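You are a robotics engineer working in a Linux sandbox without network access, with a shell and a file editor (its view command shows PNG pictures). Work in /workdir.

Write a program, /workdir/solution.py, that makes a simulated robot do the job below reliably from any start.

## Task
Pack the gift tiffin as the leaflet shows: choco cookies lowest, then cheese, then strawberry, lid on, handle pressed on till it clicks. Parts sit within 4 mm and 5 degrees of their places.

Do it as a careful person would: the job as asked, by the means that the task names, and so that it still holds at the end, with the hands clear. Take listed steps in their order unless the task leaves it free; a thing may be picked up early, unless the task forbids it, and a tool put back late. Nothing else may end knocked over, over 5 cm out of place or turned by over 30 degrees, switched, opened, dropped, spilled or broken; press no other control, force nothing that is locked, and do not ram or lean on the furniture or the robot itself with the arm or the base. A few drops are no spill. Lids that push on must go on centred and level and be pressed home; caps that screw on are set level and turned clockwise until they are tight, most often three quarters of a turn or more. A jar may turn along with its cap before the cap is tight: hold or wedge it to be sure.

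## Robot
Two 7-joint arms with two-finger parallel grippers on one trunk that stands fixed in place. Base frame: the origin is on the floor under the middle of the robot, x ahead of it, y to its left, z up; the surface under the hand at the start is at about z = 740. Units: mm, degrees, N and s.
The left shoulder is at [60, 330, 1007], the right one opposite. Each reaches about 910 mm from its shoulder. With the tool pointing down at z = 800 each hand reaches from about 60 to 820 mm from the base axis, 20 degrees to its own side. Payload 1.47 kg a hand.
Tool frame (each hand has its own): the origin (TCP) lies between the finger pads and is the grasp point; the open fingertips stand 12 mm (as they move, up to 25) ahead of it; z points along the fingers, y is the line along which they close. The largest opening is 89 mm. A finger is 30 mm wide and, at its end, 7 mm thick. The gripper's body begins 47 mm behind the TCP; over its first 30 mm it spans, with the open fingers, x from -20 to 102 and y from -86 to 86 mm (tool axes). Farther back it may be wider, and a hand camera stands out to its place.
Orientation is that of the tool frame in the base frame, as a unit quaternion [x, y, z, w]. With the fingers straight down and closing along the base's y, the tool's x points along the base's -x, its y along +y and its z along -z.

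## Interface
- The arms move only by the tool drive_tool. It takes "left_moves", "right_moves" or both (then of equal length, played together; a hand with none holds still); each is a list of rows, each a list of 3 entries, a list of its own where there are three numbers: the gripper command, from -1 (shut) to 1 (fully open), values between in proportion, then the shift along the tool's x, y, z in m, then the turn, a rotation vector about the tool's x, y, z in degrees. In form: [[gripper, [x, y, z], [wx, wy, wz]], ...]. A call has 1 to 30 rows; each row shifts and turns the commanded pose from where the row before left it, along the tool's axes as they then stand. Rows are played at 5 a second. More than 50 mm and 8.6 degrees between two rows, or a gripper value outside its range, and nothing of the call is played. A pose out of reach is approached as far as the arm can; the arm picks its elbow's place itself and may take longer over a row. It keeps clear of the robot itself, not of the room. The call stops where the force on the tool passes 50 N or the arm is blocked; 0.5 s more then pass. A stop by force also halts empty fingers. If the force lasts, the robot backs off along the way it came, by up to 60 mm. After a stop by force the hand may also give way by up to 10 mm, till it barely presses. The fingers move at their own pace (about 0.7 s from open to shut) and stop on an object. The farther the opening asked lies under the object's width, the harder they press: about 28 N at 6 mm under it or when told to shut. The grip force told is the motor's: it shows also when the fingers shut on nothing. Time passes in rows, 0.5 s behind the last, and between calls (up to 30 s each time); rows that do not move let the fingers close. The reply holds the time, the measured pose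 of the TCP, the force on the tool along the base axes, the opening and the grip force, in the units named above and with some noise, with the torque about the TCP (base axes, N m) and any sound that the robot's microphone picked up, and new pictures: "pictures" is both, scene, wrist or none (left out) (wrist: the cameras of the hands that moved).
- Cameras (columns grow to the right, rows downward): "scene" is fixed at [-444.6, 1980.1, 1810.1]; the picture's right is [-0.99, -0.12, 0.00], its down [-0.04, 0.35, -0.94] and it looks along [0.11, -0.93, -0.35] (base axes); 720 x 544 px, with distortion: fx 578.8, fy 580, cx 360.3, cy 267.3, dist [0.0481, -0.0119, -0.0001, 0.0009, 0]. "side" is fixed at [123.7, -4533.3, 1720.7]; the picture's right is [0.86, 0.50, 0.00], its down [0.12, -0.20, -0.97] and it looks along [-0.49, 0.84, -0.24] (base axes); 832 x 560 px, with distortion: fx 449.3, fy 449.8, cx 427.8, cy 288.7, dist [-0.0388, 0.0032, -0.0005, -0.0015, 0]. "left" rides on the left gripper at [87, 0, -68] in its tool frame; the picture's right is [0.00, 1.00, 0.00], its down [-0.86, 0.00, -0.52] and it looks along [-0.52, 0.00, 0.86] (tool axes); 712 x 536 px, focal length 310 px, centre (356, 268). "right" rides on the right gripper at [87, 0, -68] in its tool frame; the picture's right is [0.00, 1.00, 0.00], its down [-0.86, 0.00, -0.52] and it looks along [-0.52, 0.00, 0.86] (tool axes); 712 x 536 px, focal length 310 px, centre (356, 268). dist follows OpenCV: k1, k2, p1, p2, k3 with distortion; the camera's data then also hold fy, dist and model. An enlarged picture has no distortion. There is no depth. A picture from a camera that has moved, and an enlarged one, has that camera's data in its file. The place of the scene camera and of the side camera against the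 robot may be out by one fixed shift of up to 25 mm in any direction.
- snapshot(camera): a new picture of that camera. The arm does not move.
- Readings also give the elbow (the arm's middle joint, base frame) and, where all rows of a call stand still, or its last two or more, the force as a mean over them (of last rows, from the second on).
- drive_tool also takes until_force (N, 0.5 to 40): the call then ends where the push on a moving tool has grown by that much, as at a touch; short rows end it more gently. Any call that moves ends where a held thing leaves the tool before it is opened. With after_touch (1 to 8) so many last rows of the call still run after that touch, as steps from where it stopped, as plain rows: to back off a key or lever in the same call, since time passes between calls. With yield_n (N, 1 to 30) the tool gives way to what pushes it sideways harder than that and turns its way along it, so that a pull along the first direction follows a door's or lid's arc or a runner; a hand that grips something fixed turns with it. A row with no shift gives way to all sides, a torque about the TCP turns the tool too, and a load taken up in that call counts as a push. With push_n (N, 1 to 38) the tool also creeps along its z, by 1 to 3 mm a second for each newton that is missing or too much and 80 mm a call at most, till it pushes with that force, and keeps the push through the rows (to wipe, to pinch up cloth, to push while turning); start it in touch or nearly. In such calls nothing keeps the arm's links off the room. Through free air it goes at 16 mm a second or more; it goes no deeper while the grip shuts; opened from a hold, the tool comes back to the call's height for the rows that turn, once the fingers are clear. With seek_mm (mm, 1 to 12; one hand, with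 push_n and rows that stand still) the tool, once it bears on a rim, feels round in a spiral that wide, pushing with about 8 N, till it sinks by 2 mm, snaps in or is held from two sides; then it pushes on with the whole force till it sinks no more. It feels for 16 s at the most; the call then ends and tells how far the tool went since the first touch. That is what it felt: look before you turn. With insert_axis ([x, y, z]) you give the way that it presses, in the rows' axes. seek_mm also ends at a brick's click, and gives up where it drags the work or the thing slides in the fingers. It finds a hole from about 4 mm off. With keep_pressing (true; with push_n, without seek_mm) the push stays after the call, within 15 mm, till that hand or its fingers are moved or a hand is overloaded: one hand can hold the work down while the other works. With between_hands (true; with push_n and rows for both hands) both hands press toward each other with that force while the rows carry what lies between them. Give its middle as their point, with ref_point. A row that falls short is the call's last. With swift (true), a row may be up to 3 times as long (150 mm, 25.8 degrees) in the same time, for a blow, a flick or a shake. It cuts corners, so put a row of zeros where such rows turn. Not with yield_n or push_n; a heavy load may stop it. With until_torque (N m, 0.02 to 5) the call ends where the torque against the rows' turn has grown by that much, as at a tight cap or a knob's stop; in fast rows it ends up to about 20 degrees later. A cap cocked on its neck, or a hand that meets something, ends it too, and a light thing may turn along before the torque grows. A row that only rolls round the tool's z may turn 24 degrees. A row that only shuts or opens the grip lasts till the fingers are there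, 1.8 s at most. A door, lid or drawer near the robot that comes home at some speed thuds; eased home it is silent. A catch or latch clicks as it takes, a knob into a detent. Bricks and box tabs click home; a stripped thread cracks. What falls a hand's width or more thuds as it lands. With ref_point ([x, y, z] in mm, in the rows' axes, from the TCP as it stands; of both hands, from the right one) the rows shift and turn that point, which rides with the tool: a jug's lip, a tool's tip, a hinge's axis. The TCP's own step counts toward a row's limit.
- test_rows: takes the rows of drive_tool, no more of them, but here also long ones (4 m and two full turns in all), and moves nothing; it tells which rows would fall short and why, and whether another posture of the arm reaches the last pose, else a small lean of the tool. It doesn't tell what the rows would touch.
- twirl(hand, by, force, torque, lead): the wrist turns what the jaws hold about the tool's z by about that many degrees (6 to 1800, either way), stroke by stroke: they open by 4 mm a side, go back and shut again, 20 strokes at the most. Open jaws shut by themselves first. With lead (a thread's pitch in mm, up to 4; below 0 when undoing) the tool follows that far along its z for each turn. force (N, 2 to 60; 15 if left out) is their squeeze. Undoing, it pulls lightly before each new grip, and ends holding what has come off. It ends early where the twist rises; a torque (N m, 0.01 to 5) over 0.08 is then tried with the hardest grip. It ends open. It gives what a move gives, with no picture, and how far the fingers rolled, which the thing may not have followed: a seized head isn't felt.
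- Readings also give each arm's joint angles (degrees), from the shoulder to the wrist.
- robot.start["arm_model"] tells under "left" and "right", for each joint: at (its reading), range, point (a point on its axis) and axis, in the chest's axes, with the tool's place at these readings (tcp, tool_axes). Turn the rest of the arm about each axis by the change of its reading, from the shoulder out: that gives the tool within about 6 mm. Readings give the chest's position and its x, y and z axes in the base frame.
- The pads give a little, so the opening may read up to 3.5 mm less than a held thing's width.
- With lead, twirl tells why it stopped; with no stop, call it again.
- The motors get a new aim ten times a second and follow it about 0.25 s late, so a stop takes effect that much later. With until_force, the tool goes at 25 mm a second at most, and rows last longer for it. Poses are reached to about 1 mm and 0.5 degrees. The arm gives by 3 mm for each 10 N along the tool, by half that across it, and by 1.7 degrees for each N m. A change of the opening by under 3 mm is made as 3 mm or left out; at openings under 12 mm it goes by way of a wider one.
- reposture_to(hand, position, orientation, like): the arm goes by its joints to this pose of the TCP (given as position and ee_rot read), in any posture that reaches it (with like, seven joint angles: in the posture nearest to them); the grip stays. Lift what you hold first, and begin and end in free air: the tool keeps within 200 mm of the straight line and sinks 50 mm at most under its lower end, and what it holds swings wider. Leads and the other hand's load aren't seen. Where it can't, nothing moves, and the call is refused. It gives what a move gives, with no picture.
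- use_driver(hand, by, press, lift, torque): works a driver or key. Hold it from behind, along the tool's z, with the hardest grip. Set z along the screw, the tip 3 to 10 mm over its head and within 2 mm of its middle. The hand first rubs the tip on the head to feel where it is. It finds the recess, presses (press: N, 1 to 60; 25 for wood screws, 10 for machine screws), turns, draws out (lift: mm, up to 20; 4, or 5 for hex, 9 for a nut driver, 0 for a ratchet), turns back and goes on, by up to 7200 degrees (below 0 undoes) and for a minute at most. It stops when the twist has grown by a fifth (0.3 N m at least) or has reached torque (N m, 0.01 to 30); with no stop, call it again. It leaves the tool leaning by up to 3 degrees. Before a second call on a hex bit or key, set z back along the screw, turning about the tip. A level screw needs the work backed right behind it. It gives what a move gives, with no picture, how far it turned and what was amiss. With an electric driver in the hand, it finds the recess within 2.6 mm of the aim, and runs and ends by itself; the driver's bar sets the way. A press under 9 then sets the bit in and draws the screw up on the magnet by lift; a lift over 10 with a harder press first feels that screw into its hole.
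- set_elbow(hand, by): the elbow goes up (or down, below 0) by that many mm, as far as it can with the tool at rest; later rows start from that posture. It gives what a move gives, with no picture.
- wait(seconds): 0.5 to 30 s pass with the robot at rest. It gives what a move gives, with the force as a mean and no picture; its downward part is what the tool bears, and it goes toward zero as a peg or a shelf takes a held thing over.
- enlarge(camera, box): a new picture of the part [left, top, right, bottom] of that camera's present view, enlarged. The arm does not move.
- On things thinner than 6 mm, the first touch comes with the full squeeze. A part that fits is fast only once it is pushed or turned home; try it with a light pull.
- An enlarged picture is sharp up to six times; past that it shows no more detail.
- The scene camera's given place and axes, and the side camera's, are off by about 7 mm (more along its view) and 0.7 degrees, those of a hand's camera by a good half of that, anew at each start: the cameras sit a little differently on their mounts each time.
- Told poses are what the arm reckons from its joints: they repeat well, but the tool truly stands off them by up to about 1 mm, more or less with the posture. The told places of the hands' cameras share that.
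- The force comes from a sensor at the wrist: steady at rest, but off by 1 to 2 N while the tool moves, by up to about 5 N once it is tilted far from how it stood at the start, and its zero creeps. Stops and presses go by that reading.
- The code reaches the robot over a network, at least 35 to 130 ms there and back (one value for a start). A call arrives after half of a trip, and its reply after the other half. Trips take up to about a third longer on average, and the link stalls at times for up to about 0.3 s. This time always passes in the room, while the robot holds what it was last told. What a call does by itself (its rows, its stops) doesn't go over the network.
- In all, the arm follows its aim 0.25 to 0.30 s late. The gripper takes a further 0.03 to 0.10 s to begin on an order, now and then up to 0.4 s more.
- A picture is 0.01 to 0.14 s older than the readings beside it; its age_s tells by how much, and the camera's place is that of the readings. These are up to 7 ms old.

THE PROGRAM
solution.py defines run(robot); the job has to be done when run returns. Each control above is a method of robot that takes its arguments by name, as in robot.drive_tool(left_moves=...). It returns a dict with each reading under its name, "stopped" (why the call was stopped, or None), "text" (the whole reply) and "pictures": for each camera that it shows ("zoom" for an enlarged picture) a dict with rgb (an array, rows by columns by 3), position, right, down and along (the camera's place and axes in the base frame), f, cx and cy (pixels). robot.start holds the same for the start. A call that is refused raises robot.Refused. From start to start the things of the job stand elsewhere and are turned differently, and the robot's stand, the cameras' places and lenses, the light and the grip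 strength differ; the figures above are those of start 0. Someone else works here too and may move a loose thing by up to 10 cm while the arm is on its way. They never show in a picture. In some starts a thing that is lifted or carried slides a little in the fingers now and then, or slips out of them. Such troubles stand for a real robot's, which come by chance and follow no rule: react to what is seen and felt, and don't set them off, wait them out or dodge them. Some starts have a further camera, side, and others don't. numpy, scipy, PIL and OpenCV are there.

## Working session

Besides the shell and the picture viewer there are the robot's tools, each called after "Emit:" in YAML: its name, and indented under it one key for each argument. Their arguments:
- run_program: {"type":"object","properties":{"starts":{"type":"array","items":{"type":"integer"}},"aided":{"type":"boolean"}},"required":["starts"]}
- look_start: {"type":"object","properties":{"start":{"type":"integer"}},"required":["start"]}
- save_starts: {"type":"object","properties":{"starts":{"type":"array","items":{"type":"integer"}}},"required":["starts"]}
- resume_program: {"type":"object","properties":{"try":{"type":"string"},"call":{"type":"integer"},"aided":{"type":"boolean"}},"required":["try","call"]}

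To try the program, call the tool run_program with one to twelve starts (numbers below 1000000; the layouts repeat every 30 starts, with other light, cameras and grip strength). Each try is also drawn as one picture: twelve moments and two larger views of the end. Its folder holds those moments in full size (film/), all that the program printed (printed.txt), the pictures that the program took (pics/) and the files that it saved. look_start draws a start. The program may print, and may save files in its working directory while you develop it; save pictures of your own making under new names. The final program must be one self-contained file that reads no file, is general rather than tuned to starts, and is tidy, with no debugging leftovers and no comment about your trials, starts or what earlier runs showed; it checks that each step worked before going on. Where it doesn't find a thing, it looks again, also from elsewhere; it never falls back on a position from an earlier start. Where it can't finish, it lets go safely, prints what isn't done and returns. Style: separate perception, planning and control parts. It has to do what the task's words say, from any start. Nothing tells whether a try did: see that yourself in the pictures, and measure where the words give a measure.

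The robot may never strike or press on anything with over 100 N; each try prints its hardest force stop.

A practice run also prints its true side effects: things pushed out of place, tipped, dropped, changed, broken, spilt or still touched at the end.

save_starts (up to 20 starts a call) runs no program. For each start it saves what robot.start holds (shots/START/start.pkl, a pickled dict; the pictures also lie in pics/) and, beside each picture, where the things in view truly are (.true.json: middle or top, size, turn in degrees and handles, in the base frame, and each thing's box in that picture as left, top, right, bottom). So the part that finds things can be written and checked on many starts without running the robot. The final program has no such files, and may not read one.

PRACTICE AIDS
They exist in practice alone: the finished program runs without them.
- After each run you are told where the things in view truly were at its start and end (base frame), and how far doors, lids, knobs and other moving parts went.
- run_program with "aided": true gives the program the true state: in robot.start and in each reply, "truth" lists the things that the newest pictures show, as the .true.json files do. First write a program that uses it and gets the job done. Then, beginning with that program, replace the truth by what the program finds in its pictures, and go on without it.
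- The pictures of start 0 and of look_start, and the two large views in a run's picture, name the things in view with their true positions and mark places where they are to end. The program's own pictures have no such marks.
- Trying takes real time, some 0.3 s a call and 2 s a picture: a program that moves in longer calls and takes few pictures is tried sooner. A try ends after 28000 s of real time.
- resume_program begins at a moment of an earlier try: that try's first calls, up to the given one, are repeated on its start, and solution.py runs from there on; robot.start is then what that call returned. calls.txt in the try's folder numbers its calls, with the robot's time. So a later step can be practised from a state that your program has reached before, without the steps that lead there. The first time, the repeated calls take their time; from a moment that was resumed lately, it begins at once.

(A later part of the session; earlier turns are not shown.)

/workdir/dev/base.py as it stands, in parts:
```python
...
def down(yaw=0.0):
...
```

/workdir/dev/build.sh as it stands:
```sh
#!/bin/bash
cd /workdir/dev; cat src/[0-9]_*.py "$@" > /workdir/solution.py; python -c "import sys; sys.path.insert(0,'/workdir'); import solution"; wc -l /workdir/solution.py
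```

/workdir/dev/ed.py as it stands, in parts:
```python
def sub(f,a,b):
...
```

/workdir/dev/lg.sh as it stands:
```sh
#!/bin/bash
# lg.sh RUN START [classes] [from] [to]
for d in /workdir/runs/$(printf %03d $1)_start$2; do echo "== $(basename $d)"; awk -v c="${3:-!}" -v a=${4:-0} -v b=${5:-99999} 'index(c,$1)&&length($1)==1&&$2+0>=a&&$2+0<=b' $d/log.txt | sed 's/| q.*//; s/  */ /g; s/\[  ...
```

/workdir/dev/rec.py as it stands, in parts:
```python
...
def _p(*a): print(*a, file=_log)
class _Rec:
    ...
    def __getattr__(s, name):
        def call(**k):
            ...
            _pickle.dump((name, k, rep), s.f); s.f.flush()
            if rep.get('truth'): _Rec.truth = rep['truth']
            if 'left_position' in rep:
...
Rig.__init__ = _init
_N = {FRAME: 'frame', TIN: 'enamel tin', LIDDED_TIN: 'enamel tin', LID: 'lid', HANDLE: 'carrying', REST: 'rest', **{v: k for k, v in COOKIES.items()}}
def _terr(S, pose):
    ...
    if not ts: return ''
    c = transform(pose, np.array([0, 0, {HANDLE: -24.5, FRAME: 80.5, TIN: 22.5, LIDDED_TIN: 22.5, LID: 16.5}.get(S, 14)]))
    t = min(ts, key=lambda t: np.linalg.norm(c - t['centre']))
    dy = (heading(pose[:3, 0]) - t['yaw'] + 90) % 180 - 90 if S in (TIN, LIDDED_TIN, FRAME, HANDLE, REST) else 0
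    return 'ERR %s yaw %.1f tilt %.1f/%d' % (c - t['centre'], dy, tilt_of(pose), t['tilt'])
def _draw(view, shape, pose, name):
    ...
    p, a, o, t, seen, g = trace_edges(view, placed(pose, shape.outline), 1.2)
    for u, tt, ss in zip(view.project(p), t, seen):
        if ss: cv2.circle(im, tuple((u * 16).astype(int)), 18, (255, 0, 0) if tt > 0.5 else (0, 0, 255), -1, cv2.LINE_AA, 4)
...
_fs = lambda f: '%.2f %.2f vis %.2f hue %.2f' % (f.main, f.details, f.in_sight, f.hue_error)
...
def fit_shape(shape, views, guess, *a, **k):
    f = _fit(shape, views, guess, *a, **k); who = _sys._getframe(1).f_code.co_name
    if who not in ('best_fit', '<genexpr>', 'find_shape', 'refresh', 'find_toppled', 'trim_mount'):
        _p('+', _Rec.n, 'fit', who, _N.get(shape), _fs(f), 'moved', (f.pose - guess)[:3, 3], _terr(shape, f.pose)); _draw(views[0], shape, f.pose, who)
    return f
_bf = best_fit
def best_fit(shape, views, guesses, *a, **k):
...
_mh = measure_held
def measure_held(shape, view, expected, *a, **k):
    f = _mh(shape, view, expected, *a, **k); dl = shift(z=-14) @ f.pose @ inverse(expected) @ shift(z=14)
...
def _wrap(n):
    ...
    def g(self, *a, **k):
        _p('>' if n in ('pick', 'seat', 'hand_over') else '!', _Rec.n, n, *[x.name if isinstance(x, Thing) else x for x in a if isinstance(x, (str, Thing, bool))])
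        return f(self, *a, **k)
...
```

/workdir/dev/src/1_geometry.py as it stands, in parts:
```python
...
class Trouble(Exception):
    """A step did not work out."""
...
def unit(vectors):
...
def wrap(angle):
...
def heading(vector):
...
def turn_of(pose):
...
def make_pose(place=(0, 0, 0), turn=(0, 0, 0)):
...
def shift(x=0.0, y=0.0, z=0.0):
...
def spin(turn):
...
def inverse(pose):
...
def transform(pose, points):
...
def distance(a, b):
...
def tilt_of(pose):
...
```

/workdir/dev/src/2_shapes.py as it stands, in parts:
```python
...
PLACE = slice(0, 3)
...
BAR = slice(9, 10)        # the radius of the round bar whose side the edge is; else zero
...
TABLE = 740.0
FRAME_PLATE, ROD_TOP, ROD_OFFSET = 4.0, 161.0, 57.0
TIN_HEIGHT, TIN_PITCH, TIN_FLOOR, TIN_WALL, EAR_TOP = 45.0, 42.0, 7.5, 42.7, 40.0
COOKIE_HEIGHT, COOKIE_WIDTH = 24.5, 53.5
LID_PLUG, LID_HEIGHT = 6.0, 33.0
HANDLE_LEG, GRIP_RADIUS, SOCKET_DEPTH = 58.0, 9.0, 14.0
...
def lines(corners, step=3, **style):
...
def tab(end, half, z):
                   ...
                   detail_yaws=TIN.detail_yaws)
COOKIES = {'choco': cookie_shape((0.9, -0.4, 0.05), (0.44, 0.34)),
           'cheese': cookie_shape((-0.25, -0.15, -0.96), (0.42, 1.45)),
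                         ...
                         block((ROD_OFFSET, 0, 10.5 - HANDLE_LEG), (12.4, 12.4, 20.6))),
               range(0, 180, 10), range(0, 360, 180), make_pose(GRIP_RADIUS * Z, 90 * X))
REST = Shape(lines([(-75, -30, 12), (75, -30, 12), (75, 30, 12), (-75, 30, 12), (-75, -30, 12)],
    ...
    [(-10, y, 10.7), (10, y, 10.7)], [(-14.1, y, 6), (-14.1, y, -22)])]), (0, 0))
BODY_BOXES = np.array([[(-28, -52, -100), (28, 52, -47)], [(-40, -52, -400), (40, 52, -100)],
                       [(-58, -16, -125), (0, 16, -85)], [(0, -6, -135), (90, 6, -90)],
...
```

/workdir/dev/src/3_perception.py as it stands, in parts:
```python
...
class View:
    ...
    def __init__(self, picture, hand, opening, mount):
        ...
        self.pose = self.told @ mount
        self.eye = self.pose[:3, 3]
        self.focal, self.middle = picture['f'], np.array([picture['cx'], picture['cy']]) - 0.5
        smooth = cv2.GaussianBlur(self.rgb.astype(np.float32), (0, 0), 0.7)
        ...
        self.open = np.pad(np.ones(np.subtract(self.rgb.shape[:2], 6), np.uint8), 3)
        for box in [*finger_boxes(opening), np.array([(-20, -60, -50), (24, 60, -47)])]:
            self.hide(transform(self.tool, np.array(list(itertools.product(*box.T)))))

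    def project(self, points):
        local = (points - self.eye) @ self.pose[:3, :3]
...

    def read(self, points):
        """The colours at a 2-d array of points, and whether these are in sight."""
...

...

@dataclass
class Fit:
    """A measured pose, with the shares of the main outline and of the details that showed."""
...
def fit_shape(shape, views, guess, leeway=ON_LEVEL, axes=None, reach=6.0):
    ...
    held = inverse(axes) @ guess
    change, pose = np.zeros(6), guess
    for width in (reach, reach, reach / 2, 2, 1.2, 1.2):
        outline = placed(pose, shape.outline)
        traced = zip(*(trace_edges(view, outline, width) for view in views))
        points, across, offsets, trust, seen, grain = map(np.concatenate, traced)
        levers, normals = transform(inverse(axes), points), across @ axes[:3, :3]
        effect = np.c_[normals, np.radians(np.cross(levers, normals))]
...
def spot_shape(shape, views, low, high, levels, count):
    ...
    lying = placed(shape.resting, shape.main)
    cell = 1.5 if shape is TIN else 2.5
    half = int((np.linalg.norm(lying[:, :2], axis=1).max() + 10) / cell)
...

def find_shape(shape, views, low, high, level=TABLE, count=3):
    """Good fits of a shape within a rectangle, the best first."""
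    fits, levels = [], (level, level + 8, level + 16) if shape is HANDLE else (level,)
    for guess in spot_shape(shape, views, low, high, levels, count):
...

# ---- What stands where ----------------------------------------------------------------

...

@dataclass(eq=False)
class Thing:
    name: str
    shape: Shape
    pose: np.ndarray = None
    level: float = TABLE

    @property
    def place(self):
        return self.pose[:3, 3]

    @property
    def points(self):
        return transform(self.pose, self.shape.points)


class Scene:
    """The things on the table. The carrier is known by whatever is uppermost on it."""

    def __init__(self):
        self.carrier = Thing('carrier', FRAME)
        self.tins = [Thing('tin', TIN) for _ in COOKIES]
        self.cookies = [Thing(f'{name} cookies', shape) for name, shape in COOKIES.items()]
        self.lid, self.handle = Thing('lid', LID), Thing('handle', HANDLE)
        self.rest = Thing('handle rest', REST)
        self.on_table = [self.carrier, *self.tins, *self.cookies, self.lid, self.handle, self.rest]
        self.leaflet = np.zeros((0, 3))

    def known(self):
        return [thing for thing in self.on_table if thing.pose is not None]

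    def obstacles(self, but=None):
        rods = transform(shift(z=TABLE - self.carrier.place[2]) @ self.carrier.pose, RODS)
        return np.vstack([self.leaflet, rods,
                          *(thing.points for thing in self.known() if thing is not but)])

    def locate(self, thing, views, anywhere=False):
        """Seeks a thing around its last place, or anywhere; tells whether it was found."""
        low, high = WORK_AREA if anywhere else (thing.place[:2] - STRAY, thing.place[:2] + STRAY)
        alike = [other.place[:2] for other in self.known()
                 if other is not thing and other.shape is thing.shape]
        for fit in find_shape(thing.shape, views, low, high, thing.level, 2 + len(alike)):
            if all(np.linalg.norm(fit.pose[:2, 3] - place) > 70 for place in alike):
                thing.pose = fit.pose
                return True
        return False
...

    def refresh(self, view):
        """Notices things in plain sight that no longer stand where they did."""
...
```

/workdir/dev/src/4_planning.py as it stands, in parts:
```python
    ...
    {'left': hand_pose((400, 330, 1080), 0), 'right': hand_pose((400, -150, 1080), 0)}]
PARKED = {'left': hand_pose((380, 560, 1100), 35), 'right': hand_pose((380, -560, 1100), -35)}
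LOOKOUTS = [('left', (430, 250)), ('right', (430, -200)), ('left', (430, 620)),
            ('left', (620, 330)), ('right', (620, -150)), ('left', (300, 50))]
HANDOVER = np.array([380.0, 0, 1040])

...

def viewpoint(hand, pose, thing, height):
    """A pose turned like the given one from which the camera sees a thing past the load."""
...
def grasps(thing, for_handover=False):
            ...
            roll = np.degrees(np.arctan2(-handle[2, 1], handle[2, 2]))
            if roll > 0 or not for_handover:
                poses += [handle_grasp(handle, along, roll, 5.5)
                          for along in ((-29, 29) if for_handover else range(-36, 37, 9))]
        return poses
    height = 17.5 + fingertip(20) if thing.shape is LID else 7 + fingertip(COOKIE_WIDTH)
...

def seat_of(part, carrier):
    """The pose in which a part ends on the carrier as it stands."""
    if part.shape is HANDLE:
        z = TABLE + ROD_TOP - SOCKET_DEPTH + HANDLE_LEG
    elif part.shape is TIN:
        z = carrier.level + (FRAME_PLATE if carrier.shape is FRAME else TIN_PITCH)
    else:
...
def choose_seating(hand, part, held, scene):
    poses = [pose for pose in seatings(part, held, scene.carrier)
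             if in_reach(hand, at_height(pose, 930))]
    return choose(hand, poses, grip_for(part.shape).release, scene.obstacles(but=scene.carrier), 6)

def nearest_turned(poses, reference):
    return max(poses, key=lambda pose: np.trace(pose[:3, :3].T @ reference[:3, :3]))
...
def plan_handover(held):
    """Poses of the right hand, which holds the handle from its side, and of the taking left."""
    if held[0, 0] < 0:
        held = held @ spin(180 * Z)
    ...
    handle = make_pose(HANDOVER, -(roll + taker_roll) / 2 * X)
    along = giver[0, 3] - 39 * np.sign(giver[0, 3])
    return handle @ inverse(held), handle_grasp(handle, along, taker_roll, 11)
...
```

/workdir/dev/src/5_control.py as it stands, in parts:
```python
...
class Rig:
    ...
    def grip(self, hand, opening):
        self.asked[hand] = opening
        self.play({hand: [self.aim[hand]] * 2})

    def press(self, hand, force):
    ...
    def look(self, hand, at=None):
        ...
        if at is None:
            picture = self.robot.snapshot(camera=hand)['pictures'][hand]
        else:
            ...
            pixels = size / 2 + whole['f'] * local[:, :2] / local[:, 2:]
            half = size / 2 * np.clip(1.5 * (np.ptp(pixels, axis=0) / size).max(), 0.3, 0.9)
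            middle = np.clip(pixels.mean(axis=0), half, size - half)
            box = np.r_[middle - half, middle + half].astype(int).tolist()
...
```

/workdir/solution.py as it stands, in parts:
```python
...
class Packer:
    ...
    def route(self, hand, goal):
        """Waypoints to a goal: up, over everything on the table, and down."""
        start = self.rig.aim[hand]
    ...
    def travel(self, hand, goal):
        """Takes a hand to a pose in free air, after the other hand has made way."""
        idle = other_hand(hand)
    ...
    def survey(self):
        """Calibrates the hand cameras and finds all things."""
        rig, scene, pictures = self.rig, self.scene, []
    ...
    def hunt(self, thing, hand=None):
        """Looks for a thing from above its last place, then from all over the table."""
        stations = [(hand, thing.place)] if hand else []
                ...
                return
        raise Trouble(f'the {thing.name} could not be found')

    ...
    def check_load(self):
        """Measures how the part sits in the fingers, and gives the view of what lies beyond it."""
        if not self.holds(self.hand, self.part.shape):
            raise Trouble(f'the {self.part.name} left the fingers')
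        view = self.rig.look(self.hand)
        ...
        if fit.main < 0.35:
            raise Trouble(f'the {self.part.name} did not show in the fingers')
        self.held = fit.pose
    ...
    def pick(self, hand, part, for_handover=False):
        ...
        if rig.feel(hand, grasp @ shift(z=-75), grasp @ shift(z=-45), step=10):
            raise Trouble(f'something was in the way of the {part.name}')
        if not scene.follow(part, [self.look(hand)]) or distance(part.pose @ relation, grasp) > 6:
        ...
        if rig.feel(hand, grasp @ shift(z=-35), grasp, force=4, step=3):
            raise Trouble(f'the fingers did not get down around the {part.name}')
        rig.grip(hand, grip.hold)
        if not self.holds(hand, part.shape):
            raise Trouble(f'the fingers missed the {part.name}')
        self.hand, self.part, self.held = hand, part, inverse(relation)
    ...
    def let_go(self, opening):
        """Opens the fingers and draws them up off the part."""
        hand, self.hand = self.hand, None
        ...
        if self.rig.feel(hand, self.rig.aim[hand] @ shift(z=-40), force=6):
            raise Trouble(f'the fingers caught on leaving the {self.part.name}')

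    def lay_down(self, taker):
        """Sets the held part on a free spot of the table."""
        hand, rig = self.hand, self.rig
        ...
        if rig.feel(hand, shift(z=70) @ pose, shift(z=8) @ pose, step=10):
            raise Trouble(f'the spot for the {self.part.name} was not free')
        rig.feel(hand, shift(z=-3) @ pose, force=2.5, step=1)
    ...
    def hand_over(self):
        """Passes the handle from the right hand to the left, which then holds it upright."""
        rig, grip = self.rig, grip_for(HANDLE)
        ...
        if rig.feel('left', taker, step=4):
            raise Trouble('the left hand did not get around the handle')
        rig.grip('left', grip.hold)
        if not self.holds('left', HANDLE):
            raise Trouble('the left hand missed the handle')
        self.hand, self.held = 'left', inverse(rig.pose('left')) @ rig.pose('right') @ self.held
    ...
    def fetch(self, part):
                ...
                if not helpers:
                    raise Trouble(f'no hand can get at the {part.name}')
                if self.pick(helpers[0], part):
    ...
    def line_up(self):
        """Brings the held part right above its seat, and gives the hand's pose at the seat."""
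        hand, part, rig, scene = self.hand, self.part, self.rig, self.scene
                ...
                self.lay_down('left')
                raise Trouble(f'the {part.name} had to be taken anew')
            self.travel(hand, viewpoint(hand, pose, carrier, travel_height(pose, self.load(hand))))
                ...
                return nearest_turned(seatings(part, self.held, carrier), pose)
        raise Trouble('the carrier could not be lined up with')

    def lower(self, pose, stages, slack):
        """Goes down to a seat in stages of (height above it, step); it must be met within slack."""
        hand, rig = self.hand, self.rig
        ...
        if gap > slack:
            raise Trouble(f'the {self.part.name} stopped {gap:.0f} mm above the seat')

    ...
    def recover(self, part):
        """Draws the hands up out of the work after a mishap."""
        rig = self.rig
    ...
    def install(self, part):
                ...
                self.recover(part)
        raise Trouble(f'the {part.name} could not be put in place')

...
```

```bash
cd /workdir/dev; cp -r src src_v1; python - <<'E'
from ed import *
# ---------------- shapes
sub('2',"45.0, 42.0, 7.5, 42.7, 40.0","45.0, 42.0, 7.5, 43.5, 40.0")
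between('2',"@dataclass(eq=False)\nclass Shape:","COOKIES = {",'''@dataclass(eq=False)
class Shape:
    """A part is spotted by its main outline and its hue; the details tell how it is turned.

    core is a cylinder (axis, radius, from, to) that hides the edges behind it; bulk holds
    further points that only count for the room the part takes.
    """
    main: np.ndarray
    hue: tuple
    details: np.ndarray = field(default_factory=lambda: np.zeros((0, 13)))
    main_yaws: range = range(1)
    detail_yaws: range = range(1)
    resting: np.ndarray = field(default_factory=lambda: np.eye(4))
    core: tuple = (Z, 0, 0, 0)
    bulk: np.ndarray = field(default_factory=lambda: np.zeros((0, 13)))

    def __post_init__(self):
        self.outline = np.vstack([self.main, self.details])
        self.points = np.vstack([self.outline, self.bulk])[:, PLACE]

    def hidden_from(self, eye):
        axis, radius, low, high = self.core
        points = self.outline[:, None, PLACE]
        samples = points + np.arange(5, 125, 5)[:, None] * unit(eye - points)
        along = samples @ axis
        inside = (low < along) & (along < high) & ((samples ** 2).sum(axis=2) - along ** 2 < radius ** 2)
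        return inside.any(axis=1)


def cookie_shape(colour, hue):
    """The far half of the top cookie's edge and the near half of the paper cup's rim."""
    return Shape(arc(25, COOKIE_HEIGHT * Z, outward=(-1, -0.75), step=2, colour=colour), hue,
                 arc(26.1, 14 * Z, outward=(1, -0.7), step=2, colour=(0.9, -0.3, -0.2)),
                 bulk=arc(26, 0 * Z))


def tin_level(number):
    return FRAME_PLATE + number * TIN_PITCH


def rods(above, count=14):
    ends = [(ROD_OFFSET, 0, above + 3), (ROD_OFFSET, 0, ROD_TOP - 5)]
    return both_ends(lines(ends, (ROD_TOP - 8 - above) / count, bar=2.5))


def stack_shape(number, top, hue):
    """The frame with tins on it up to the one with this number, whose top is given."""
    level = tin_level(number)
    return Shape(placed(shift(z=level), top), hue,
                 np.vstack([placed(shift(z=level), EARS), rods(level + EAR_TOP)]),
                 detail_yaws=range(0, 180, 9), core=(Z, 43, 0, level + TIN_HEIGHT - 4))


EARS = both_ends(tab(68, 9, EAR_TOP), arc(5.3, (ROD_OFFSET, 0, EAR_TOP), step=2))
TIN = Shape(arc(44.9, (TIN_HEIGHT - 2.4) * Z, colour=(0.94, 0.12, 0.32), bar=1.6), (0.1, 0.26),
            EARS, detail_yaws=range(0, 180, 9), core=(Z, 43, 0, TIN_HEIGHT - 4), bulk=arc(45, 0 * Z))
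LID = Shape(arc(47, (LID_PLUG + 1.5) * Z, colour=(0.05, 1, -0.15)), (-0.7, 0.49),
            arc(9.9, (LID_HEIGHT - 2.3) * Z, outward=(-1, -0.75), step=1.5, colour=(0.3, -0.7, 0.6)),
            bulk=arc(41, 0 * Z))
FRAME = Shape(arc(49.8, FRAME_PLATE * Z, colour=(-0.15, 0.6, 0.75)), (0.0, 0.06),
              np.vstack([both_ends(tab(66.8, 9.9, FRAME_PLATE)), rods(12, 20)]),
              detail_yaws=range(0, 180, 6))
STACKS = [stack_shape(number, TIN.main, TIN.hue) for number in range(3)]
LIDDED_STACK = stack_shape(2, placed(shift(z=TIN_HEIGHT - LID_PLUG), LID.main), LID.hue)
''')
sub('2',"make_pose(GRIP_RADIUS * Z, 90 * X))","make_pose(GRIP_RADIUS * Z, 90 * X),\n               (X, GRIP_RADIUS, -33, 33))")
sub('2',"""        inside = (low < along) & (along < high) & ((samples ** 2).sum(axis=2) - along ** 2 < radius ** 2)
        return inside.any(axis=1)""","""        near_axis = (samples ** 2).sum(axis=2) - along ** 2 < radius ** 2
        inside = near_axis & (low < along) & (along < high)
        return inside.any(axis=1) & ~inside[:, 0]""")
sub('2',"np.arange(5, 125, 5)","np.arange(0, 125, 5)")
# ---------------- perception
sub('3',"""    change, pose = np.zeros(6), guess
""","""    change, pose = np.zeros(6), guess
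    bare = ~np.concatenate([shape.hidden_from(transform(inverse(guess), view.eye)) for view in views])
""")
sub('3',"""        levers, normals =""","""        trust, seen = trust * bare, seen & bare
        levers, normals =""")
sub('3',"""        self.eye = self.pose[:3, 3]
""","")
sub('3',"""        for box in [*finger_boxes(opening), np.array([(-20, -60, -50), (24, 60, -47)])]:
            self.hide(transform(self.tool, np.array(list(itertools.product(*box.T)))))

""","""        self.hide_boxes(self.tool, [*finger_boxes(opening), PALM_BOX])

    @property
    def eye(self):
        return self.pose[:3, 3]

""")
sub('3',"""    def read(self, points):""","""    def hide_boxes(self, pose, boxes):
        for box in boxes:
            self.hide(transform(pose, np.array(list(itertools.product(*box.T)))))

    def read(self, points):""")
sub('2',"BODY_BOXES = ","PALM_BOX = np.array([(-20, -60, -50), (24, 60, -47)])\nBODY_BOXES = ")
sub('3',"cell = 1.5 if shape is TIN else 2.5","cell = 1.5 if shape.hue == TIN.hue else 2.5")
between('3',"def measure_held(","# ---- What stands where",'''def measure_held(shape, views, expected):
    """The fit of a part in the fingers of the first view's hand, with its pose in that tool."""
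    leeway = np.array({TIN: (0.5, 0.1, 5, 0.3, 8, 4), LID: (5, 0.1, 4, 0.3, 8, 0.1),
                       HANDLE: (6, 0.1, 5, 6, 8, 0.3)}.get(shape, (5, 0.1, 3, 0.5, 1, 0.1)))
    tool = views[0].tool
    pads = tool @ shift(y=expected[1, 3], z=14)
    unmoved = fit_shape(shape, views, tool @ expected, leeway / 4, pads, 2)
    slid = best_fit(shape, views, [tool @ expected], leeway, pads, hops=30)
    fit = slid if slid.score > unmoved.score + 0.1 else unmoved
    fit.pose = inverse(tool) @ fit.pose
    return fit


def measure_rods(shape, view, pose):
    """The frame's own pose, from that of the tin or lid on top, which has some play on it."""
    bars = shape.details[shape.details[:, BAR][:, 0] > 0]
    return fit_shape(Shape(bars, shape.hue, core=shape.core), [view], pose,
                     np.array([1, 1, 0.01, 0.01, 0.01, 1]), reach=2)


def anchor(view, carrier):
    """Shifts a far view so that it shows the carrier where it stands; tells whether it can."""
    fit = fit_shape(carrier.shape, [view], carrier.pose, np.repeat((2, 0.01), 3), reach=5)
    rods_fit = measure_rods(carrier.shape, view, fit.pose)
    view.pose = make_pose(carrier.place - rods_fit.pose[:3, 3]) @ view.pose
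    return fit.in_sight > 0.3 and fit.main > 0.3 and rods_fit.main > 0.4


''')
sub('3',"""    level: float = TABLE

    @property
    def place""","""    sure: bool = True

    @property
    def place""")
sub('3',"""        rods = transform(shift(z=TABLE - self.carrier.place[2]) @ self.carrier.pose, RODS)
        return np.vstack([self.leaflet, rods,
""","""        return np.vstack([self.leaflet, transform(self.carrier.pose, RODS),
""")
sub('3',"other.shape is thing.shape]","other.shape.hue == thing.shape.hue]")
sub('3',"low, high, thing.level, 2 + len(alike))","low, high, 2 + len(alike))")
sub('3',"def find_shape(shape, views, low, high, level=TABLE, count=3):","def find_shape(shape, views, low, high, count):")
sub('3',"(level, level + 8, level + 16) if shape is HANDLE else (level,)","(TABLE, TABLE + 8, TABLE + 16) if shape is HANDLE else (TABLE,)")
sub('3',"""        self.leaflet = np.zeros((0, 3))

""","""        self.leaflet = np.zeros((0, 3))
        self.tins_packed = 0

    def seat_of(self, part):
        \"\"\"The pose in which a part ends on the carrier as it stands.\"\"\"
        top_tin = tin_level(self.tins_packed - 1)
        height = {TIN: top_tin + TIN_PITCH, LID: top_tin + TIN_HEIGHT - LID_PLUG,
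                  HANDLE: ROD_TOP - SOCKET_DEPTH + HANDLE_LEG}.get(part.shape, top_tin + TIN_FLOOR)
        return make_pose((*self.carrier.place[:2], TABLE + height), heading(self.carrier.pose[:, 0]) * Z)

    def note_packed(self, part):
        self.on_table.remove(part)
        if part.shape is TIN:
            self.carrier.shape = STACKS[self.tins_packed]
            self.tins_packed += 1
        elif part.shape is LID:
            self.carrier.shape = LIDDED_STACK

""")
# ---------------- planning
sub('4',"'right': hand_pose((380, -560, 1100), -35)}","'right': hand_pose((400, -540, 1080), -90, 45 * X)}")
sub('4',"HANDOVER = np.array([380.0, 0, 1040])","HANDOVER = make_pose((440, -90, 1010), -22 * Z)")
between('4',"def viewpoint(","@dataclass\nclass Grip",'''def viewpoint(hand, yaw, carrier, load):
    """A pose from which the camera looks down on the carrier, past the load and beside the rods."""
    middle = hand_pose((*carrier.place[:2], 1030 + 0.2 * carrier.shape.main[0, 2]), yaw)
    side = 1 if len(load) and load[:, 1].mean() > 0 else -1
    return drawn_in(hand, middle @ shift(x=-42, y=50 * side))


def watch_post(carrier):
    """A pose of the right hand from which it sees the carrier from the side."""
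    x, y = carrier.place[:2]
    return hand_pose(((x + 400) / 2, np.clip(y - 360, -540, 0), 1080), -90, 45 * X)


''')
between('4',"def seat_of(","def nearest_turned",'''def seatings(part, held, scene):
    """The poses of the hand that bring a part, held so, to its seat."""
    if part.shape in COOKIES.values():    # the fingers have to stay upright to fit into the tin
        x, _, z = transform(held, COOKIE_HEIGHT / 2 * Z)
        held = shift(np.clip(x, -4, 4), 0, z + COOKIE_HEIGHT / 2) @ FINGERS_DOWN
    yaws = range(0, 360, 180 if part.shape in (TIN, HANDLE) else 3)
    return [scene.seat_of(part) @ spin(yaw * Z) @ inverse(held) for yaw in yaws]


def choose_seating(hand, part, held, scene):
    poses = [pose for pose in seatings(part, held, scene) if in_reach(hand, at_height(pose, 930))]
    return choose(hand, poses, grip_for(part.shape).release, scene.obstacles(but=scene.carrier), 6)


''')
sub('4',"""            if roll > 0 or not for_handover:
                poses += [handle_grasp(handle, along, roll, 5.5)
                          for along in ((-29, 29) if for_handover else range(-36, 37, 9))]
""","""            poses += [handle_grasp(handle, along, roll, 5.5)
                      for along in ((-29, 29) if for_handover else range(-36, 37, 9))]
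""")
sub('4',"""        if part.shape is HANDLE:
            lying = [pose for pose in lying
                     if abs(wrist_roll(taker, grasps(Thing('', HANDLE, pose), True)[0])) < 110]
""","")
between('4',"    if held[0, 0] < 0:","    along = giver[0, 3]",'''    if held[2, 1] < 0:
        held = held @ spin(180 * Z)
    giver = inverse(held) @ shift(z=20)
    roll = np.degrees(np.arctan2(giver[1, 2], -giver[2, 2]))
    taker_roll = min(0.0, roll - 88)
    handle = HANDOVER @ spin(-(0.62 * roll + 0.38 * taker_roll) * X)
''')
# ---------------- control
sub('5',"""        self.asked[hand] = opening
        self.play({hand: [self.aim[hand]] * 2})
""","""        self.asked[hand] = opening
        self.play({hand: [self.aim[hand]] * 4})
""")
sub('5',"np.clip(1.5 * (np.ptp(pixels, axis=0) / size).max(), 0.3, 0.9)\n            middle = np.clip(pixels.mean(axis=0), half, size - half)",
"np.clip(1.25 * (np.ptp(pixels, axis=0) / size).max(), 0.17, 0.9)\n            middle = np.clip((pixels.min(axis=0) + pixels.max(axis=0)) / 2, half, size - half)")
E
cat > src/6_job.py <<'E'
# ======================================================================================
# The job
# ======================================================================================

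STEPS_PER_PART = 24


class Packer:
    def __init__(self, robot):
        self.rig, self.scene = Rig(robot), Scene()
        self.hand = self.part = self.held = None    # who holds what, and its pose in the tool

    # ---- Getting about and looking ----------------------------------------------------

    def load(self, hand):
        if hand != self.hand:
            return np.zeros((0, 3))
        return transform(self.held, self.part.shape.points)

    def route(self, hand, goal):
        """Waypoints to a goal: up, over everything on the table, and down."""
        start = self.rig.aim[hand]
        height = max(travel_height(pose, self.load(hand)) for pose in (start, goal))
        between = track(hand, start, goal, wrist_roll(hand, start), 30)[0]
        if any(clearance(at_height(pose, height - 45), FULL_OPENING, self.scene.leaflet) < 30
               for pose in between[1:-1]):
            height += 70
        return [drawn_in(hand, at_height(pose, max(height, pose[2, 3]))) for pose in (start, goal)] + [goal]

    def travel(self, hand, goal):
        """Takes a hand to a pose in free air, after the other hand has made way."""
        idle = other_hand(hand)
        if distance(self.rig.aim[idle], PARKED[idle]) > 20:
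            self.rig.glide({idle: self.route(idle, PARKED[idle])})
        self.rig.glide({hand: self.route(hand, goal)}, 30 if hand == self.hand else 45)
        self.rig.raise_elbow(hand)

    def hover(self, hand, pose):
        return drawn_in(hand, at_height(pose, travel_height(pose, self.load(hand))))

    def look(self, hand, at=None):
        view = self.rig.look(hand, at)
        if hand == self.hand:
            view.hide(transform(view.tool, self.load(hand)))
        return view

    def look_from_side(self, points):
        """The right hand's view of points at the carrier, as a list; empty if it doesn't show it."""
        rig, carrier = self.rig, self.scene.carrier
        if distance(rig.aim['right'], watch_post(carrier)) > 20:
            rig.glide({'right': self.route('right', watch_post(carrier))}, 45)
        view = rig.look('right', np.vstack([points, carrier.points]))
        view.hide_boxes(rig.pose('left'), [*finger_boxes(rig.opening('left')), *BODY_BOXES])
        return [view] if anchor(view, carrier) else []

    def survey(self):
        """Calibrates the hand cameras and finds all things."""
        rig, scene, pictures = self.rig, self.scene, []
        rig.glide({hand: [at_height(pose, max(1080, pose[2, 3]))] for hand, pose in rig.aim.items()})
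        for poses in SURVEY:
            rig.glide({hand: [pose] for hand, pose in poses.items()})
            pictures += [(rig.robot.snapshot(camera=hand)['pictures'][hand], hand) for hand in HANDS]
        rig.mounts, spots = calibrate([View(*shot, FULL_OPENING, np.eye(4)) for shot in pictures])
        for hand, mount in rig.mounts.items():
            rig.mounts[hand] = trim_mount(mount, [View(*shot, FULL_OPENING, mount)
                                                  for shot in pictures if shot[1] == hand])
        views = [View(picture, hand, FULL_OPENING, rig.mounts[hand]) for picture, hand in pictures]
        scene.leaflet = find_leaflet(spots)
        missing = [thing for thing in scene.on_table if not scene.locate(thing, views, anywhere=True)]
        for thing in missing:
            if thing is not scene.rest:
                self.hunt(thing)

    def hunt(self, thing):
        """Looks for a thing from above its last place, then from all over the table."""
        places = LOOKOUTS if thing.pose is None else [thing.place[:2], *LOOKOUTS]
        for x, y in places:
            hand, views = 'left' if y > -60 else 'right', []
            for side in (-70, 70):
                self.travel(hand, lookout(hand, (x, y + side)))
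                views.append(self.look(hand))
            self.scene.refresh(views, but=thing)
            if self.scene.locate(thing, views, anywhere=True):
                return
        raise Trouble(f'the {thing.name} could not be found')

    def sight_carrier(self):
        """Measures the carrier from above, also if it has been moved."""
        hand, carrier = self.hand or 'left', self.scene.carrier
        for _ in range(4):
            before = carrier.pose
            view = self.look_down(hand)
            if not self.scene.follow(carrier, [view]):
                self.hunt(carrier)
            elif distance(before, carrier.pose) < 10:
                carrier.pose = measure_rods(carrier.shape, view, carrier.pose).pose
                carrier.sure = True
                return
        raise Trouble('the carrier could not be measured')

    def look_down(self, hand):
        carrier, roll = self.scene.carrier, np.clip(wrist_roll(hand, self.rig.aim[hand]), -130, 130)
        yaw = heading(carrier.place - SHOULDERS[hand]) + roll
        goal = viewpoint(hand, yaw, carrier, self.load(hand))
        if distance(goal, self.rig.aim[hand]) > 25:
            self.travel(hand, goal)
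        return self.look(hand, carrier.points)

    # ---- Taking a part ----------------------------------------------------------------

    def holds(self, hand, shape):
        least, most = grip_for(shape).width
        return least < self.rig.opening(hand) < most

    def check_load(self, further_views=()):
        """Measures how the part sits in the fingers, and gives the view of what lies beyond it."""
        if not self.holds(self.hand, self.part.shape):
            raise Trouble(f'the {self.part.name} left the fingers')
        view = self.rig.look(self.hand)
        fit = measure_held(self.part.shape, [view, *further_views], self.held)
        if fit.main < 0.3:
            raise Trouble(f'the {self.part.name} did not show in the fingers')
        self.held = fit.pose
        view.hide(transform(view.tool, self.load(self.hand)))
        return view

    def pick(self, hand, part, for_handover=False):
        """Takes a part up, unless it turns out to have been moved, so that plans must change."""
        rig, scene, grip = self.rig, self.scene, grip_for(part.shape)
        grasp = choose_grasp(hand, part, scene, for_handover)
        rig.asked[hand] = FULL_OPENING
        self.travel(hand, self.hover(hand, grasp))
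        views, before = [self.look(hand)], part.pose
        scene.refresh(views, but=part)
        part.sure = scene.follow(part, views)
        planned, grasp = grasp, choose_grasp(hand, part, scene, for_handover)
        if not part.sure or grasp is None or distance(part.pose, before) > 15:
            return
        if distance(grasp, planned) > 15 or np.linalg.norm(turn_of(inverse(grasp) @ planned)) > 5:
            self.travel(hand, self.hover(hand, grasp))
        relation = inverse(part.pose) @ grasp
        rig.asked[hand], part.sure = grip.ready, False
        if rig.feel(hand, grasp @ shift(z=-75), grasp @ shift(z=-45), step=10):
            raise Trouble(f'something was in the way of the {part.name}')
        if not scene.follow(part, [self.look(hand)]) or distance(part.pose @ relation, grasp) > 6:
            raise Trouble(f'the {part.name} had moved')
        grasp = part.pose @ relation
        if rig.feel(hand, grasp @ shift(z=-35), grasp, force=4, step=3):
            raise Trouble(f'the fingers did not get down around the {part.name}')
        rig.grip(hand, grip.hold)
        if not self.holds(hand, part.shape):
            raise Trouble(f'the fingers missed the {part.name}')
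        self.hand, self.part, self.held = hand, part, inverse(relation)
        scene.on_table.remove(part)
        rig.glide({hand: [shift(z=70) @ grasp]}, 12)
        self.check_load()

    def drop_load(self):
        """Notes that the part is no longer held and has to be looked at."""
        self.part.pose, self.part.sure = self.rig.pose(self.hand) @ self.held, False
        self.scene.on_table.append(self.part)
        self.hand = None

    def let_go(self, opening):
        """Opens the fingers and draws them up off the part."""
        hand, rig = self.hand, self.rig
        width = rig.opening(hand)
        for more in (0, 3.2):
            rig.grip(hand, opening + more)
            if rig.opening(hand) > width + 1:
                break
        else:
            rig.grip(hand, grip_for(self.part.shape).hold)
            raise Trouble(f'the fingers had no room to let go of the {self.part.name}')
        self.drop_load()
        if rig.feel(hand, rig.aim[hand] @ shift(z=-40), force=6):
            raise Trouble(f'the fingers caught on leaving the {self.part.name}')

    def lay_down(self, taker):
        """Sets the held part on a free spot of the table."""
        hand, rig = self.hand, self.rig
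        for _ in range(3):
            pose = choose_laydown(hand, self.part, self.held, self.scene, taker)
            if distance(self.hover(hand, pose), rig.aim[hand]) < 10:
                break
            self.travel(hand, self.hover(hand, pose))
            self.scene.refresh([self.check_load()])
        self.travel(hand, self.hover(hand, pose))
        if rig.feel(hand, shift(z=70) @ pose, shift(z=8) @ pose, step=10):
            raise Trouble(f'the spot for the {self.part.name} was not free')
        rig.feel(hand, shift(z=-3) @ pose, force=2.5, step=1)
        self.let_go(grip_for(self.part.shape).ready)

    def hand_over(self):
        """Passes the handle from the right hand to the left, which then holds it upright."""
        rig, grip = self.rig, grip_for(HANDLE)
        rig.asked['left'] = 38
        self.travel('right', plan_handover(self.held)[0])
        standoff = plan_handover(self.held)[1] @ shift(z=-70)
        rig.glide({'left': [shift(y=120) @ standoff, standoff]})
        self.check_load()
        giver, taker = plan_handover(self.held)
        rig.glide({'right': [giver], 'left': [taker @ shift(z=-50)]})
        if rig.feel('left', taker, step=4):
            raise Trouble('the left hand did not get around the handle')
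        rig.grip('left', grip.hold)
        if not self.holds('left', HANDLE):
            raise Trouble('the left hand missed the handle')
        self.hand, self.held = 'left', inverse(rig.pose('left')) @ rig.pose('right') @ self.held
        self.held[1, 3] = 0
        rig.grip('right', grip.release)
        rig.glide({'right': [giver @ shift(z=-90)]}, 15)
        rig.glide({'right': [shift(y=-120) @ rig.aim['right'], PARKED['right']]})
        rig.glide({'left': [HANDOVER @ hand_pose((0, 0, 20), 0)]}, 20)

    def fetch(self, part):
        """Picks a part with a hand that can bring it further, else with any that can take it."""
        scene, is_handle = self.scene, part.shape is HANDLE
        options = {hand: choose_grasp(hand, part, scene) for hand in HANDS}
        able = [hand for hand in HANDS if options[hand] is not None]
        if is_handle and choose_grasp('right', part, scene, True) is not None:
            return self.pick('right', part, True)
        for hand in able:
            if choose_seating(hand, part, inverse(options[hand]) @ part.pose, scene) is not None:
                return self.pick(hand, part)
        if not able:
            part.sure = False
            raise Trouble(f'no hand can get at the {part.name}')
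        self.pick(able[0], part)
        if self.hand:
            self.lay_down('right' if is_handle else 'left')

    # ---- Seating a part ---------------------------------------------------------------

    def line_up(self):
        """Brings the held part right above its seat, and gives the hand's pose at the seat."""
        hand, part, rig, scene = self.hand, self.part, self.rig, self.scene
        carrier = scene.carrier
        for _ in range(6):
            if not carrier.sure:
                self.sight_carrier()
            pose = choose_seating(hand, part, self.held, scene)
            if pose is None:
                self.lay_down('right' if part.shape is HANDLE else 'left')
                raise Trouble(f'the {part.name} had to be taken anew')
            above = at_height(pose, TABLE + ROD_TOP + 15 - (self.load(hand) @ pose[2, :3]).min())
            if distance(above, rig.aim[hand]) > 30:
                self.travel(hand, self.hover(hand, pose))
            rig.glide({hand: [above]}, 10)
            exact = hand == 'left' and part.shape in (TIN, HANDLE)
            side_views = self.look_from_side(transform(above, self.load(hand))) if exact else []
            fit = fit_shape(carrier.shape, [self.check_load(side_views)], carrier.pose)
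            carrier.sure = fit.in_sight < 0.15 or (fit.main > 0.4 and distance(fit.pose, carrier.pose) < 4)
            goal = nearest_turned(seatings(part, self.held, scene), pose)
            if carrier.sure and distance(goal, pose) < 4 and tilt_of(inverse(goal) @ pose) < 3:
                return goal
        raise Trouble('the carrier could not be lined up with')

    def lower(self, pose, stages, slack, force=4):
        """Goes down to a seat in stages of (height above it, step); it must be met within slack."""
        hand, rig, trim = self.hand, self.rig, np.zeros(2)
        rig.glide({hand: [at_height(pose, rig.aim[hand][2, 3] - 3)]}, 5)
        self.scene.carrier.sure = False
        for height, step in stages:
            if rig.feel(hand, shift(*trim, height) @ pose, force=force, step=step):
                break
            trim = np.clip(trim + (pose - rig.pose(hand))[:2, 3], -1.2, 1.2)
        gap = rig.pose(hand)[2, 3] - pose[2, 3]
        if gap > slack:
            raise Trouble(f'the {self.part.name} stopped {gap:.0f} mm above the seat')
        return gap

    def seat(self):
        hand, part, rig = self.hand, self.part, self.rig
        pose = self.line_up()
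        if part.shape is TIN:
            tips = TABLE + ROD_TOP - self.scene.seat_of(part)[2, 3] - EAR_TOP
            self.lower(pose, [(tips + 22, 5), (tips + 12, 3), (tips - 2, 1.5), (8, 5), (-6, 1)], 3)
        elif part.shape is LID:
            gap = self.lower(pose, [(22, 5), (10, 3), (-4, 1)], LID_PLUG + 2)
            rig.press(hand, 38 if gap > 2.5 else 10)
        elif part.shape is HANDLE:
            rig.clicks = 0
            self.lower(pose, [(SOCKET_DEPTH + 7, 2), (SOCKET_DEPTH + 2, 2), (-4, 1)], 7, 7)
            rig.press(hand, 18)
        else:
            self.lower(pose, [(34, 5), (22, 4), (8, 4), (-5, 0.8)], 5)
        self.let_go(grip_for(part.shape).release)
        if part.shape is HANDLE and not rig.clicks:
            top = hand_pose(part.place + (GRIP_RADIUS + fingertip(0)) * Z, yaw_and_lean(pose)[0])
            rig.grip(hand, 0)
            rig.feel(hand, shift(z=8) @ top, shift(z=-6) @ top, step=1)
            rig.press(hand, 43)
            rig.glide({hand: [shift(z=30) @ top]}, 5)

    # ---- Checking and carrying on -----------------------------------------------------

    def find(self, part):
        """Sees where a part has got to: first at its seat if it was near it, then elsewhere."""
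        home = self.scene.seat_of(part)
        if np.linalg.norm(part.place[:2] - home[:2, 3]) < 30:
            view = self.look_down('left')
            views = [view, *self.look_from_side(part.points)] if part.shape is HANDLE else [view]
            fit = best_fit(part.shape, views, [home], np.array([5, 5, 1, 1, 1, 5]), hops=8)
            part.sure = fit.good
            if fit.good:
                part.pose = fit.pose
        if not part.sure:
            self.hunt(part)
            part.sure = True

    def recover(self, part):
        """Draws the hands up out of the work after a mishap."""
        rig, release = self.rig, grip_for(part.shape).release
        rig.wait(0.5)
        if self.hand and not self.holds(self.hand, part.shape):
            self.drop_load()
        for hand in HANDS:
            if hand != self.hand and rig.asked[hand] < release:
                rig.grip(hand, release)
            clear = self.hover(hand, rig.aim[hand])
            if clear[2, 3] > rig.aim[hand][2, 3] + 5:
                rig.glide({hand: [clear]}, 10)

    def install(self, part):
        """Works on a part, step by step, till it is seen in its seat."""
        for _ in range(STEPS_PER_PART):
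            try:
                if self.hand == 'right' and part.shape is HANDLE:
                    self.hand_over()
                elif self.hand:
                    self.seat()
                elif not part.sure:
                    self.find(part)
                elif is_seated(part, self.scene):
                    return self.scene.note_packed(part)
                elif not self.scene.carrier.sure:
                    self.sight_carrier()
                else:
                    self.fetch(part)
            except Trouble:
                self.recover(part)
        raise Trouble(f'the {part.name} could not be put in place')

    def pack(self):
        scene = self.scene
        self.survey()
        scene.carrier.sure = False
        for part in [*itertools.chain(*zip(scene.tins, scene.cookies)), scene.lid, scene.handle]:
            self.install(part)
        self.rig.glide({hand: [at_height(self.rig.aim[hand], 1080), PARKED[hand]] for hand in HANDS})


def run(robot):
    Packer(robot).pack()
E
python - <<'E'
from ed import *
between('4',"LOOKOUTS = [","HANDOVER =","LOOKOUTS = [(430, 250), (430, -200), (430, 620), (620, 330), (620, -150), (300, 50)]\n")
sub('4',"def nearest_turned(",'''def is_seated(part, scene):
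    error = inverse(scene.seat_of(part)) @ part.pose
    yaw = wrap(2 * heading(error[:, 0])) / 2 if part.shape in (TIN, HANDLE) else 0
    return np.linalg.norm(error[:3, 3]) < 3.8 and np.hypot(tilt_of(error), yaw) < 4.5


def nearest_turned(''')
sub('4',"if in_reach(hand, at_height(pose, 930))]","\n             if pose[2, 2] < -0.8 and in_reach(hand, at_height(pose, 930))]".lstrip(' '))
between('3',"    def refresh(self",None,'''    def refresh(self, views, but=None):
        """Notices things in plain sight that no longer stand where they did."""
        for thing in self.known():
            plain = [view for view in views
                     if view.share_in_sight(thing.points) > 0.9 and view.worth(thing.place) > 0.2]
            if plain and thing is not but:
                fit = fit_shape(thing.shape, plain, thing.pose)
                if (not fit.good or distance(fit.pose, thing.pose) > 5) and self.locate(thing, plain):
                    thing.sure = thing not in (self.carrier, self.handle)


''')
sub('rec.py',"LIDDED_TIN: 'enamel tin', ","LIDDED_STACK: 'frame', **dict.fromkeys(STACKS, 'frame'), ")
sub('rec.py',"LIDDED_TIN: 22.5, ","LIDDED_STACK: 80.5, **dict.fromkeys(STACKS, 80.5), ")
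sub('rec.py',"(TIN, LIDDED_TIN, FRAME, HANDLE, REST)","(TIN, LIDDED_STACK, *STACKS, FRAME, HANDLE, REST)")
sub('rec.py',"'trim_mount')","'trim_mount', 'measure_held')")
sub('rec.py',"_terr(shape, f.pose)); _draw(views[0], shape, f.pose, who)\n    return f\n_bf","_terr(FRAME if who == 'measure_rods' else shape, f.pose)); _draw(views[0], shape, f.pose, who)\n    return f\n_bf")
between('rec.py',"def measure_held(","_loc =",'''def measure_held(shape, views, expected, *a, **k):
    f = _mh(shape, views, expected, *a, **k); dl = shift(z=-14) @ f.pose @ inverse(expected) @ shift(z=14); P = views[0].tool @ f.pose
    _p('!' if np.abs(dl[:3, 3]).max() > 2.5 or np.abs(turn_of(dl)).max() > 3.5 or f.score < 1.2 else '+', _Rec.n, 'held', _N[shape], _fs(f), 'slid', dl[:3, 3], turn_of(dl), _terr(shape, P))
    for i, v in enumerate(views): _draw(v, shape, P, 'held%d' % i)
    return f
''')
sub('rec.py',"""    for u, tt, ss in zip(view.project(p), t, seen):""","""    for u, tt, ss in zip(view.project(p), t, seen & ~shape.hidden_from(transform(inverse(pose), view.eye))):""")
sub('rec.py',"""            if rep.get('truth'): _Rec.truth = rep['truth']""","""            if rep.get('truth'): _Rec.truth = rep['truth'] + [t for t in _Rec.truth or [] if t['name'] not in [u['name'] for u in rep['truth']]]""")
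sub('rec.py',"'>' if n in ('pick', 'seat', 'hand_over')","'>' if n in ('pick', 'seat', 'hand_over', 'recover')")
E
./build.sh rec.py
```

```text
1470 /workdir/solution.py
```

Emit:
run_program:
  starts: [32,35]
  aided: true

```text
start 32: the program ran to its end; ended at 675 s after 323 calls; force stops 0; side effects: none; picture: runs/013_start32/film.png
truly, at the start (base frame, mm): tiffin carrier frame middle [330.0, 136.0, 820.0], turned 144.0 degrees; enamel tin middle [288.0, 320.0, 762.0], turned -57.0 degrees; choco cookie stack middle [331.0, -155.0, 754.0], turned 14.0 degrees; enamel tin middle [545.0, 323.0, 762.0], turned 85.0 degrees; cheese cookie stack middle [269.0, -250.0, 754.0], turned -39.0 degrees; enamel tin middle [554.0, 469.0, 762.0], turned 9.0 degrees; strawberry cookie stack middle [254.0, -51.0, 754.0], turned -65.0 degrees; enamel lid middle [362.0, -49.0, 756.0], turned 76.0 degrees; carrying handle middle [472.0, -314.0, 756.0], turned 10.0 degrees; handle rest middle [484.0, -220.0, 752.0], turned -76.0 degrees; tiffin leaflet middle [657.0, 11.0, 873.0], turned -91.0 degrees
truly, at the end (base frame, mm): tiffin carrier frame middle [339.0, 136.0, 820.0], turned 141.0 degrees; enamel tin middle [340.0, 136.0, 851.0], turned -39.0 degrees; choco cookie stack middle [340.0, 135.0, 766.0], turned 18.0 degrees; enamel tin middle [340.0, 136.0, 809.0], turned -39.0 degrees; cheese cookie stack middle [340.0, 135.0, 808.0], turned 28.0 degrees; enamel tin middle [339.0, 136.0, 767.0], turned -39.0 degrees; strawberry cookie stack middle [340.0, 135.0, 850.0], turned -70.0 degrees; enamel lid middle [341.0, 135.0, 884.0], turned 91.0 degrees; carrying handle middle [339.0, 136.0, 921.0], turned 141.0 degrees
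cpu 45

start 35: the program ran to its end; ended at 577 s after 268 calls; force stops 0; side effects: none; picture: runs/013_start35/film.png
truly, at the start (base frame, mm): tiffin carrier frame middle [454.0, 219.0, 820.0], turned -28.0 degrees; enamel tin middle [279.0, 409.0, 762.0], turned -173.0 degrees; choco cookie stack middle [304.0, 218.0, 754.0], turned 8.0 degrees; enamel tin middle [577.0, 415.0, 762.0], turned -179.0 degrees; cheese cookie stack middle [337.0, -236.0, 754.0], turned 108.0 degrees; enamel tin middle [316.0, 572.0, 762.0], turned 64.0 degrees; strawberry cookie stack middle [256.0, 62.0, 754.0], turned 65.0 degrees; enamel lid middle [439.0, 72.0, 756.0], turned -10.0 degrees; carrying handle middle [446.0, -128.0, 759.0], turned 2.0 degrees; handle rest middle [478.0, -170.0, 752.0], turned -89.0 degrees; tiffin leaflet middle [697.0, 107.0, 873.0], turned -98.0 degrees
truly, at the end (base frame, mm): tiffin carrier frame middle [455.0, 218.0, 820.0], turned -30.0 degrees; enamel tin middle [455.0, 218.0, 809.0], turned 149.0 degrees; choco cookie stack middle [453.0, 217.0, 766.0], turned 28.0 degrees; enamel tin middle [455.0, 217.0, 767.0], turned 150.0 degrees; cheese cookie stack middle [454.0, 218.0, 808.0], turned 175.0 degrees; enamel tin middle [456.0, 218.0, 851.0], turned -29.0 degrees; strawberry cookie stack middle [454.0, 218.0, 850.0], turned 103.0 degrees; enamel lid middle [454.0, 218.0, 884.0], turned 8.0 degrees; carrying handle middle [455.0, 218.0, 921.0], turned 150.0 degrees
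cpu 42
```

```bash
cd /workdir/dev; ./lg.sh 13 '*' '!' | cut -c1-150 | head -60
```

```text
== 013_start32
! 129 TROUBLE the tin stopped 40 mm above the seat
! 143 TROUBLE the tin stopped 38 mm above the seat
! 157 TROUBLE the tin stopped 40 mm above the seat
! 171 TROUBLE the tin stopped 40 mm above the seat
! 185 TROUBLE the tin stopped 41 mm above the seat
! 199 TROUBLE the tin stopped 37 mm above the seat
! 213 TROUBLE the tin stopped 40 mm above the seat
! 314 t657 drive l n3 [331.9 142.4 959.7] e [1.6 -1.2 8.2] 0.3 F [-4.2 2.6 15.1] w 17.5 27.8 heard: snap 
== 013_start35
! 23 locate tin True follow [639.9 408.8 740.7] moved 64 ERR [-0.1 -0.2 1.2] yaw 0.2 tilt 0.0/0
! 23 TROUBLE the tin had moved
! 25 hunt tin
! 29 locate tin True hunt [640.2 409.2 740.1] moved 1 ERR [0.2 0.2 0.6] yaw 0.1 tilt 0.0/0
! 94 TROUBLE the tin stopped 7 mm above the seat
! 104 held enamel tin 0.61 0.80 vis 0.63 hue 0.05 slid [1. 0.1 6.3] [0.4 -0.1 -0.7] ERR [-0.1 -0.1 -0.1] yaw 1.4 tilt 0.8/0
! 153 held enamel tin 0.66 0.88 vis 0.73 hue 0.08 slid [0.7 0.4 5.6] [0.5 0.3 1.] ERR [-1.5 -0.5 0.2] yaw -0.2 tilt 0.7/0
! 260 t560 drive l n3 [454.5 217.7 977.9] e [2. -0.9 12.5] 0.5 F [-2.8 1. 21.1] w 0.0 22.5 heard: snap 
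```

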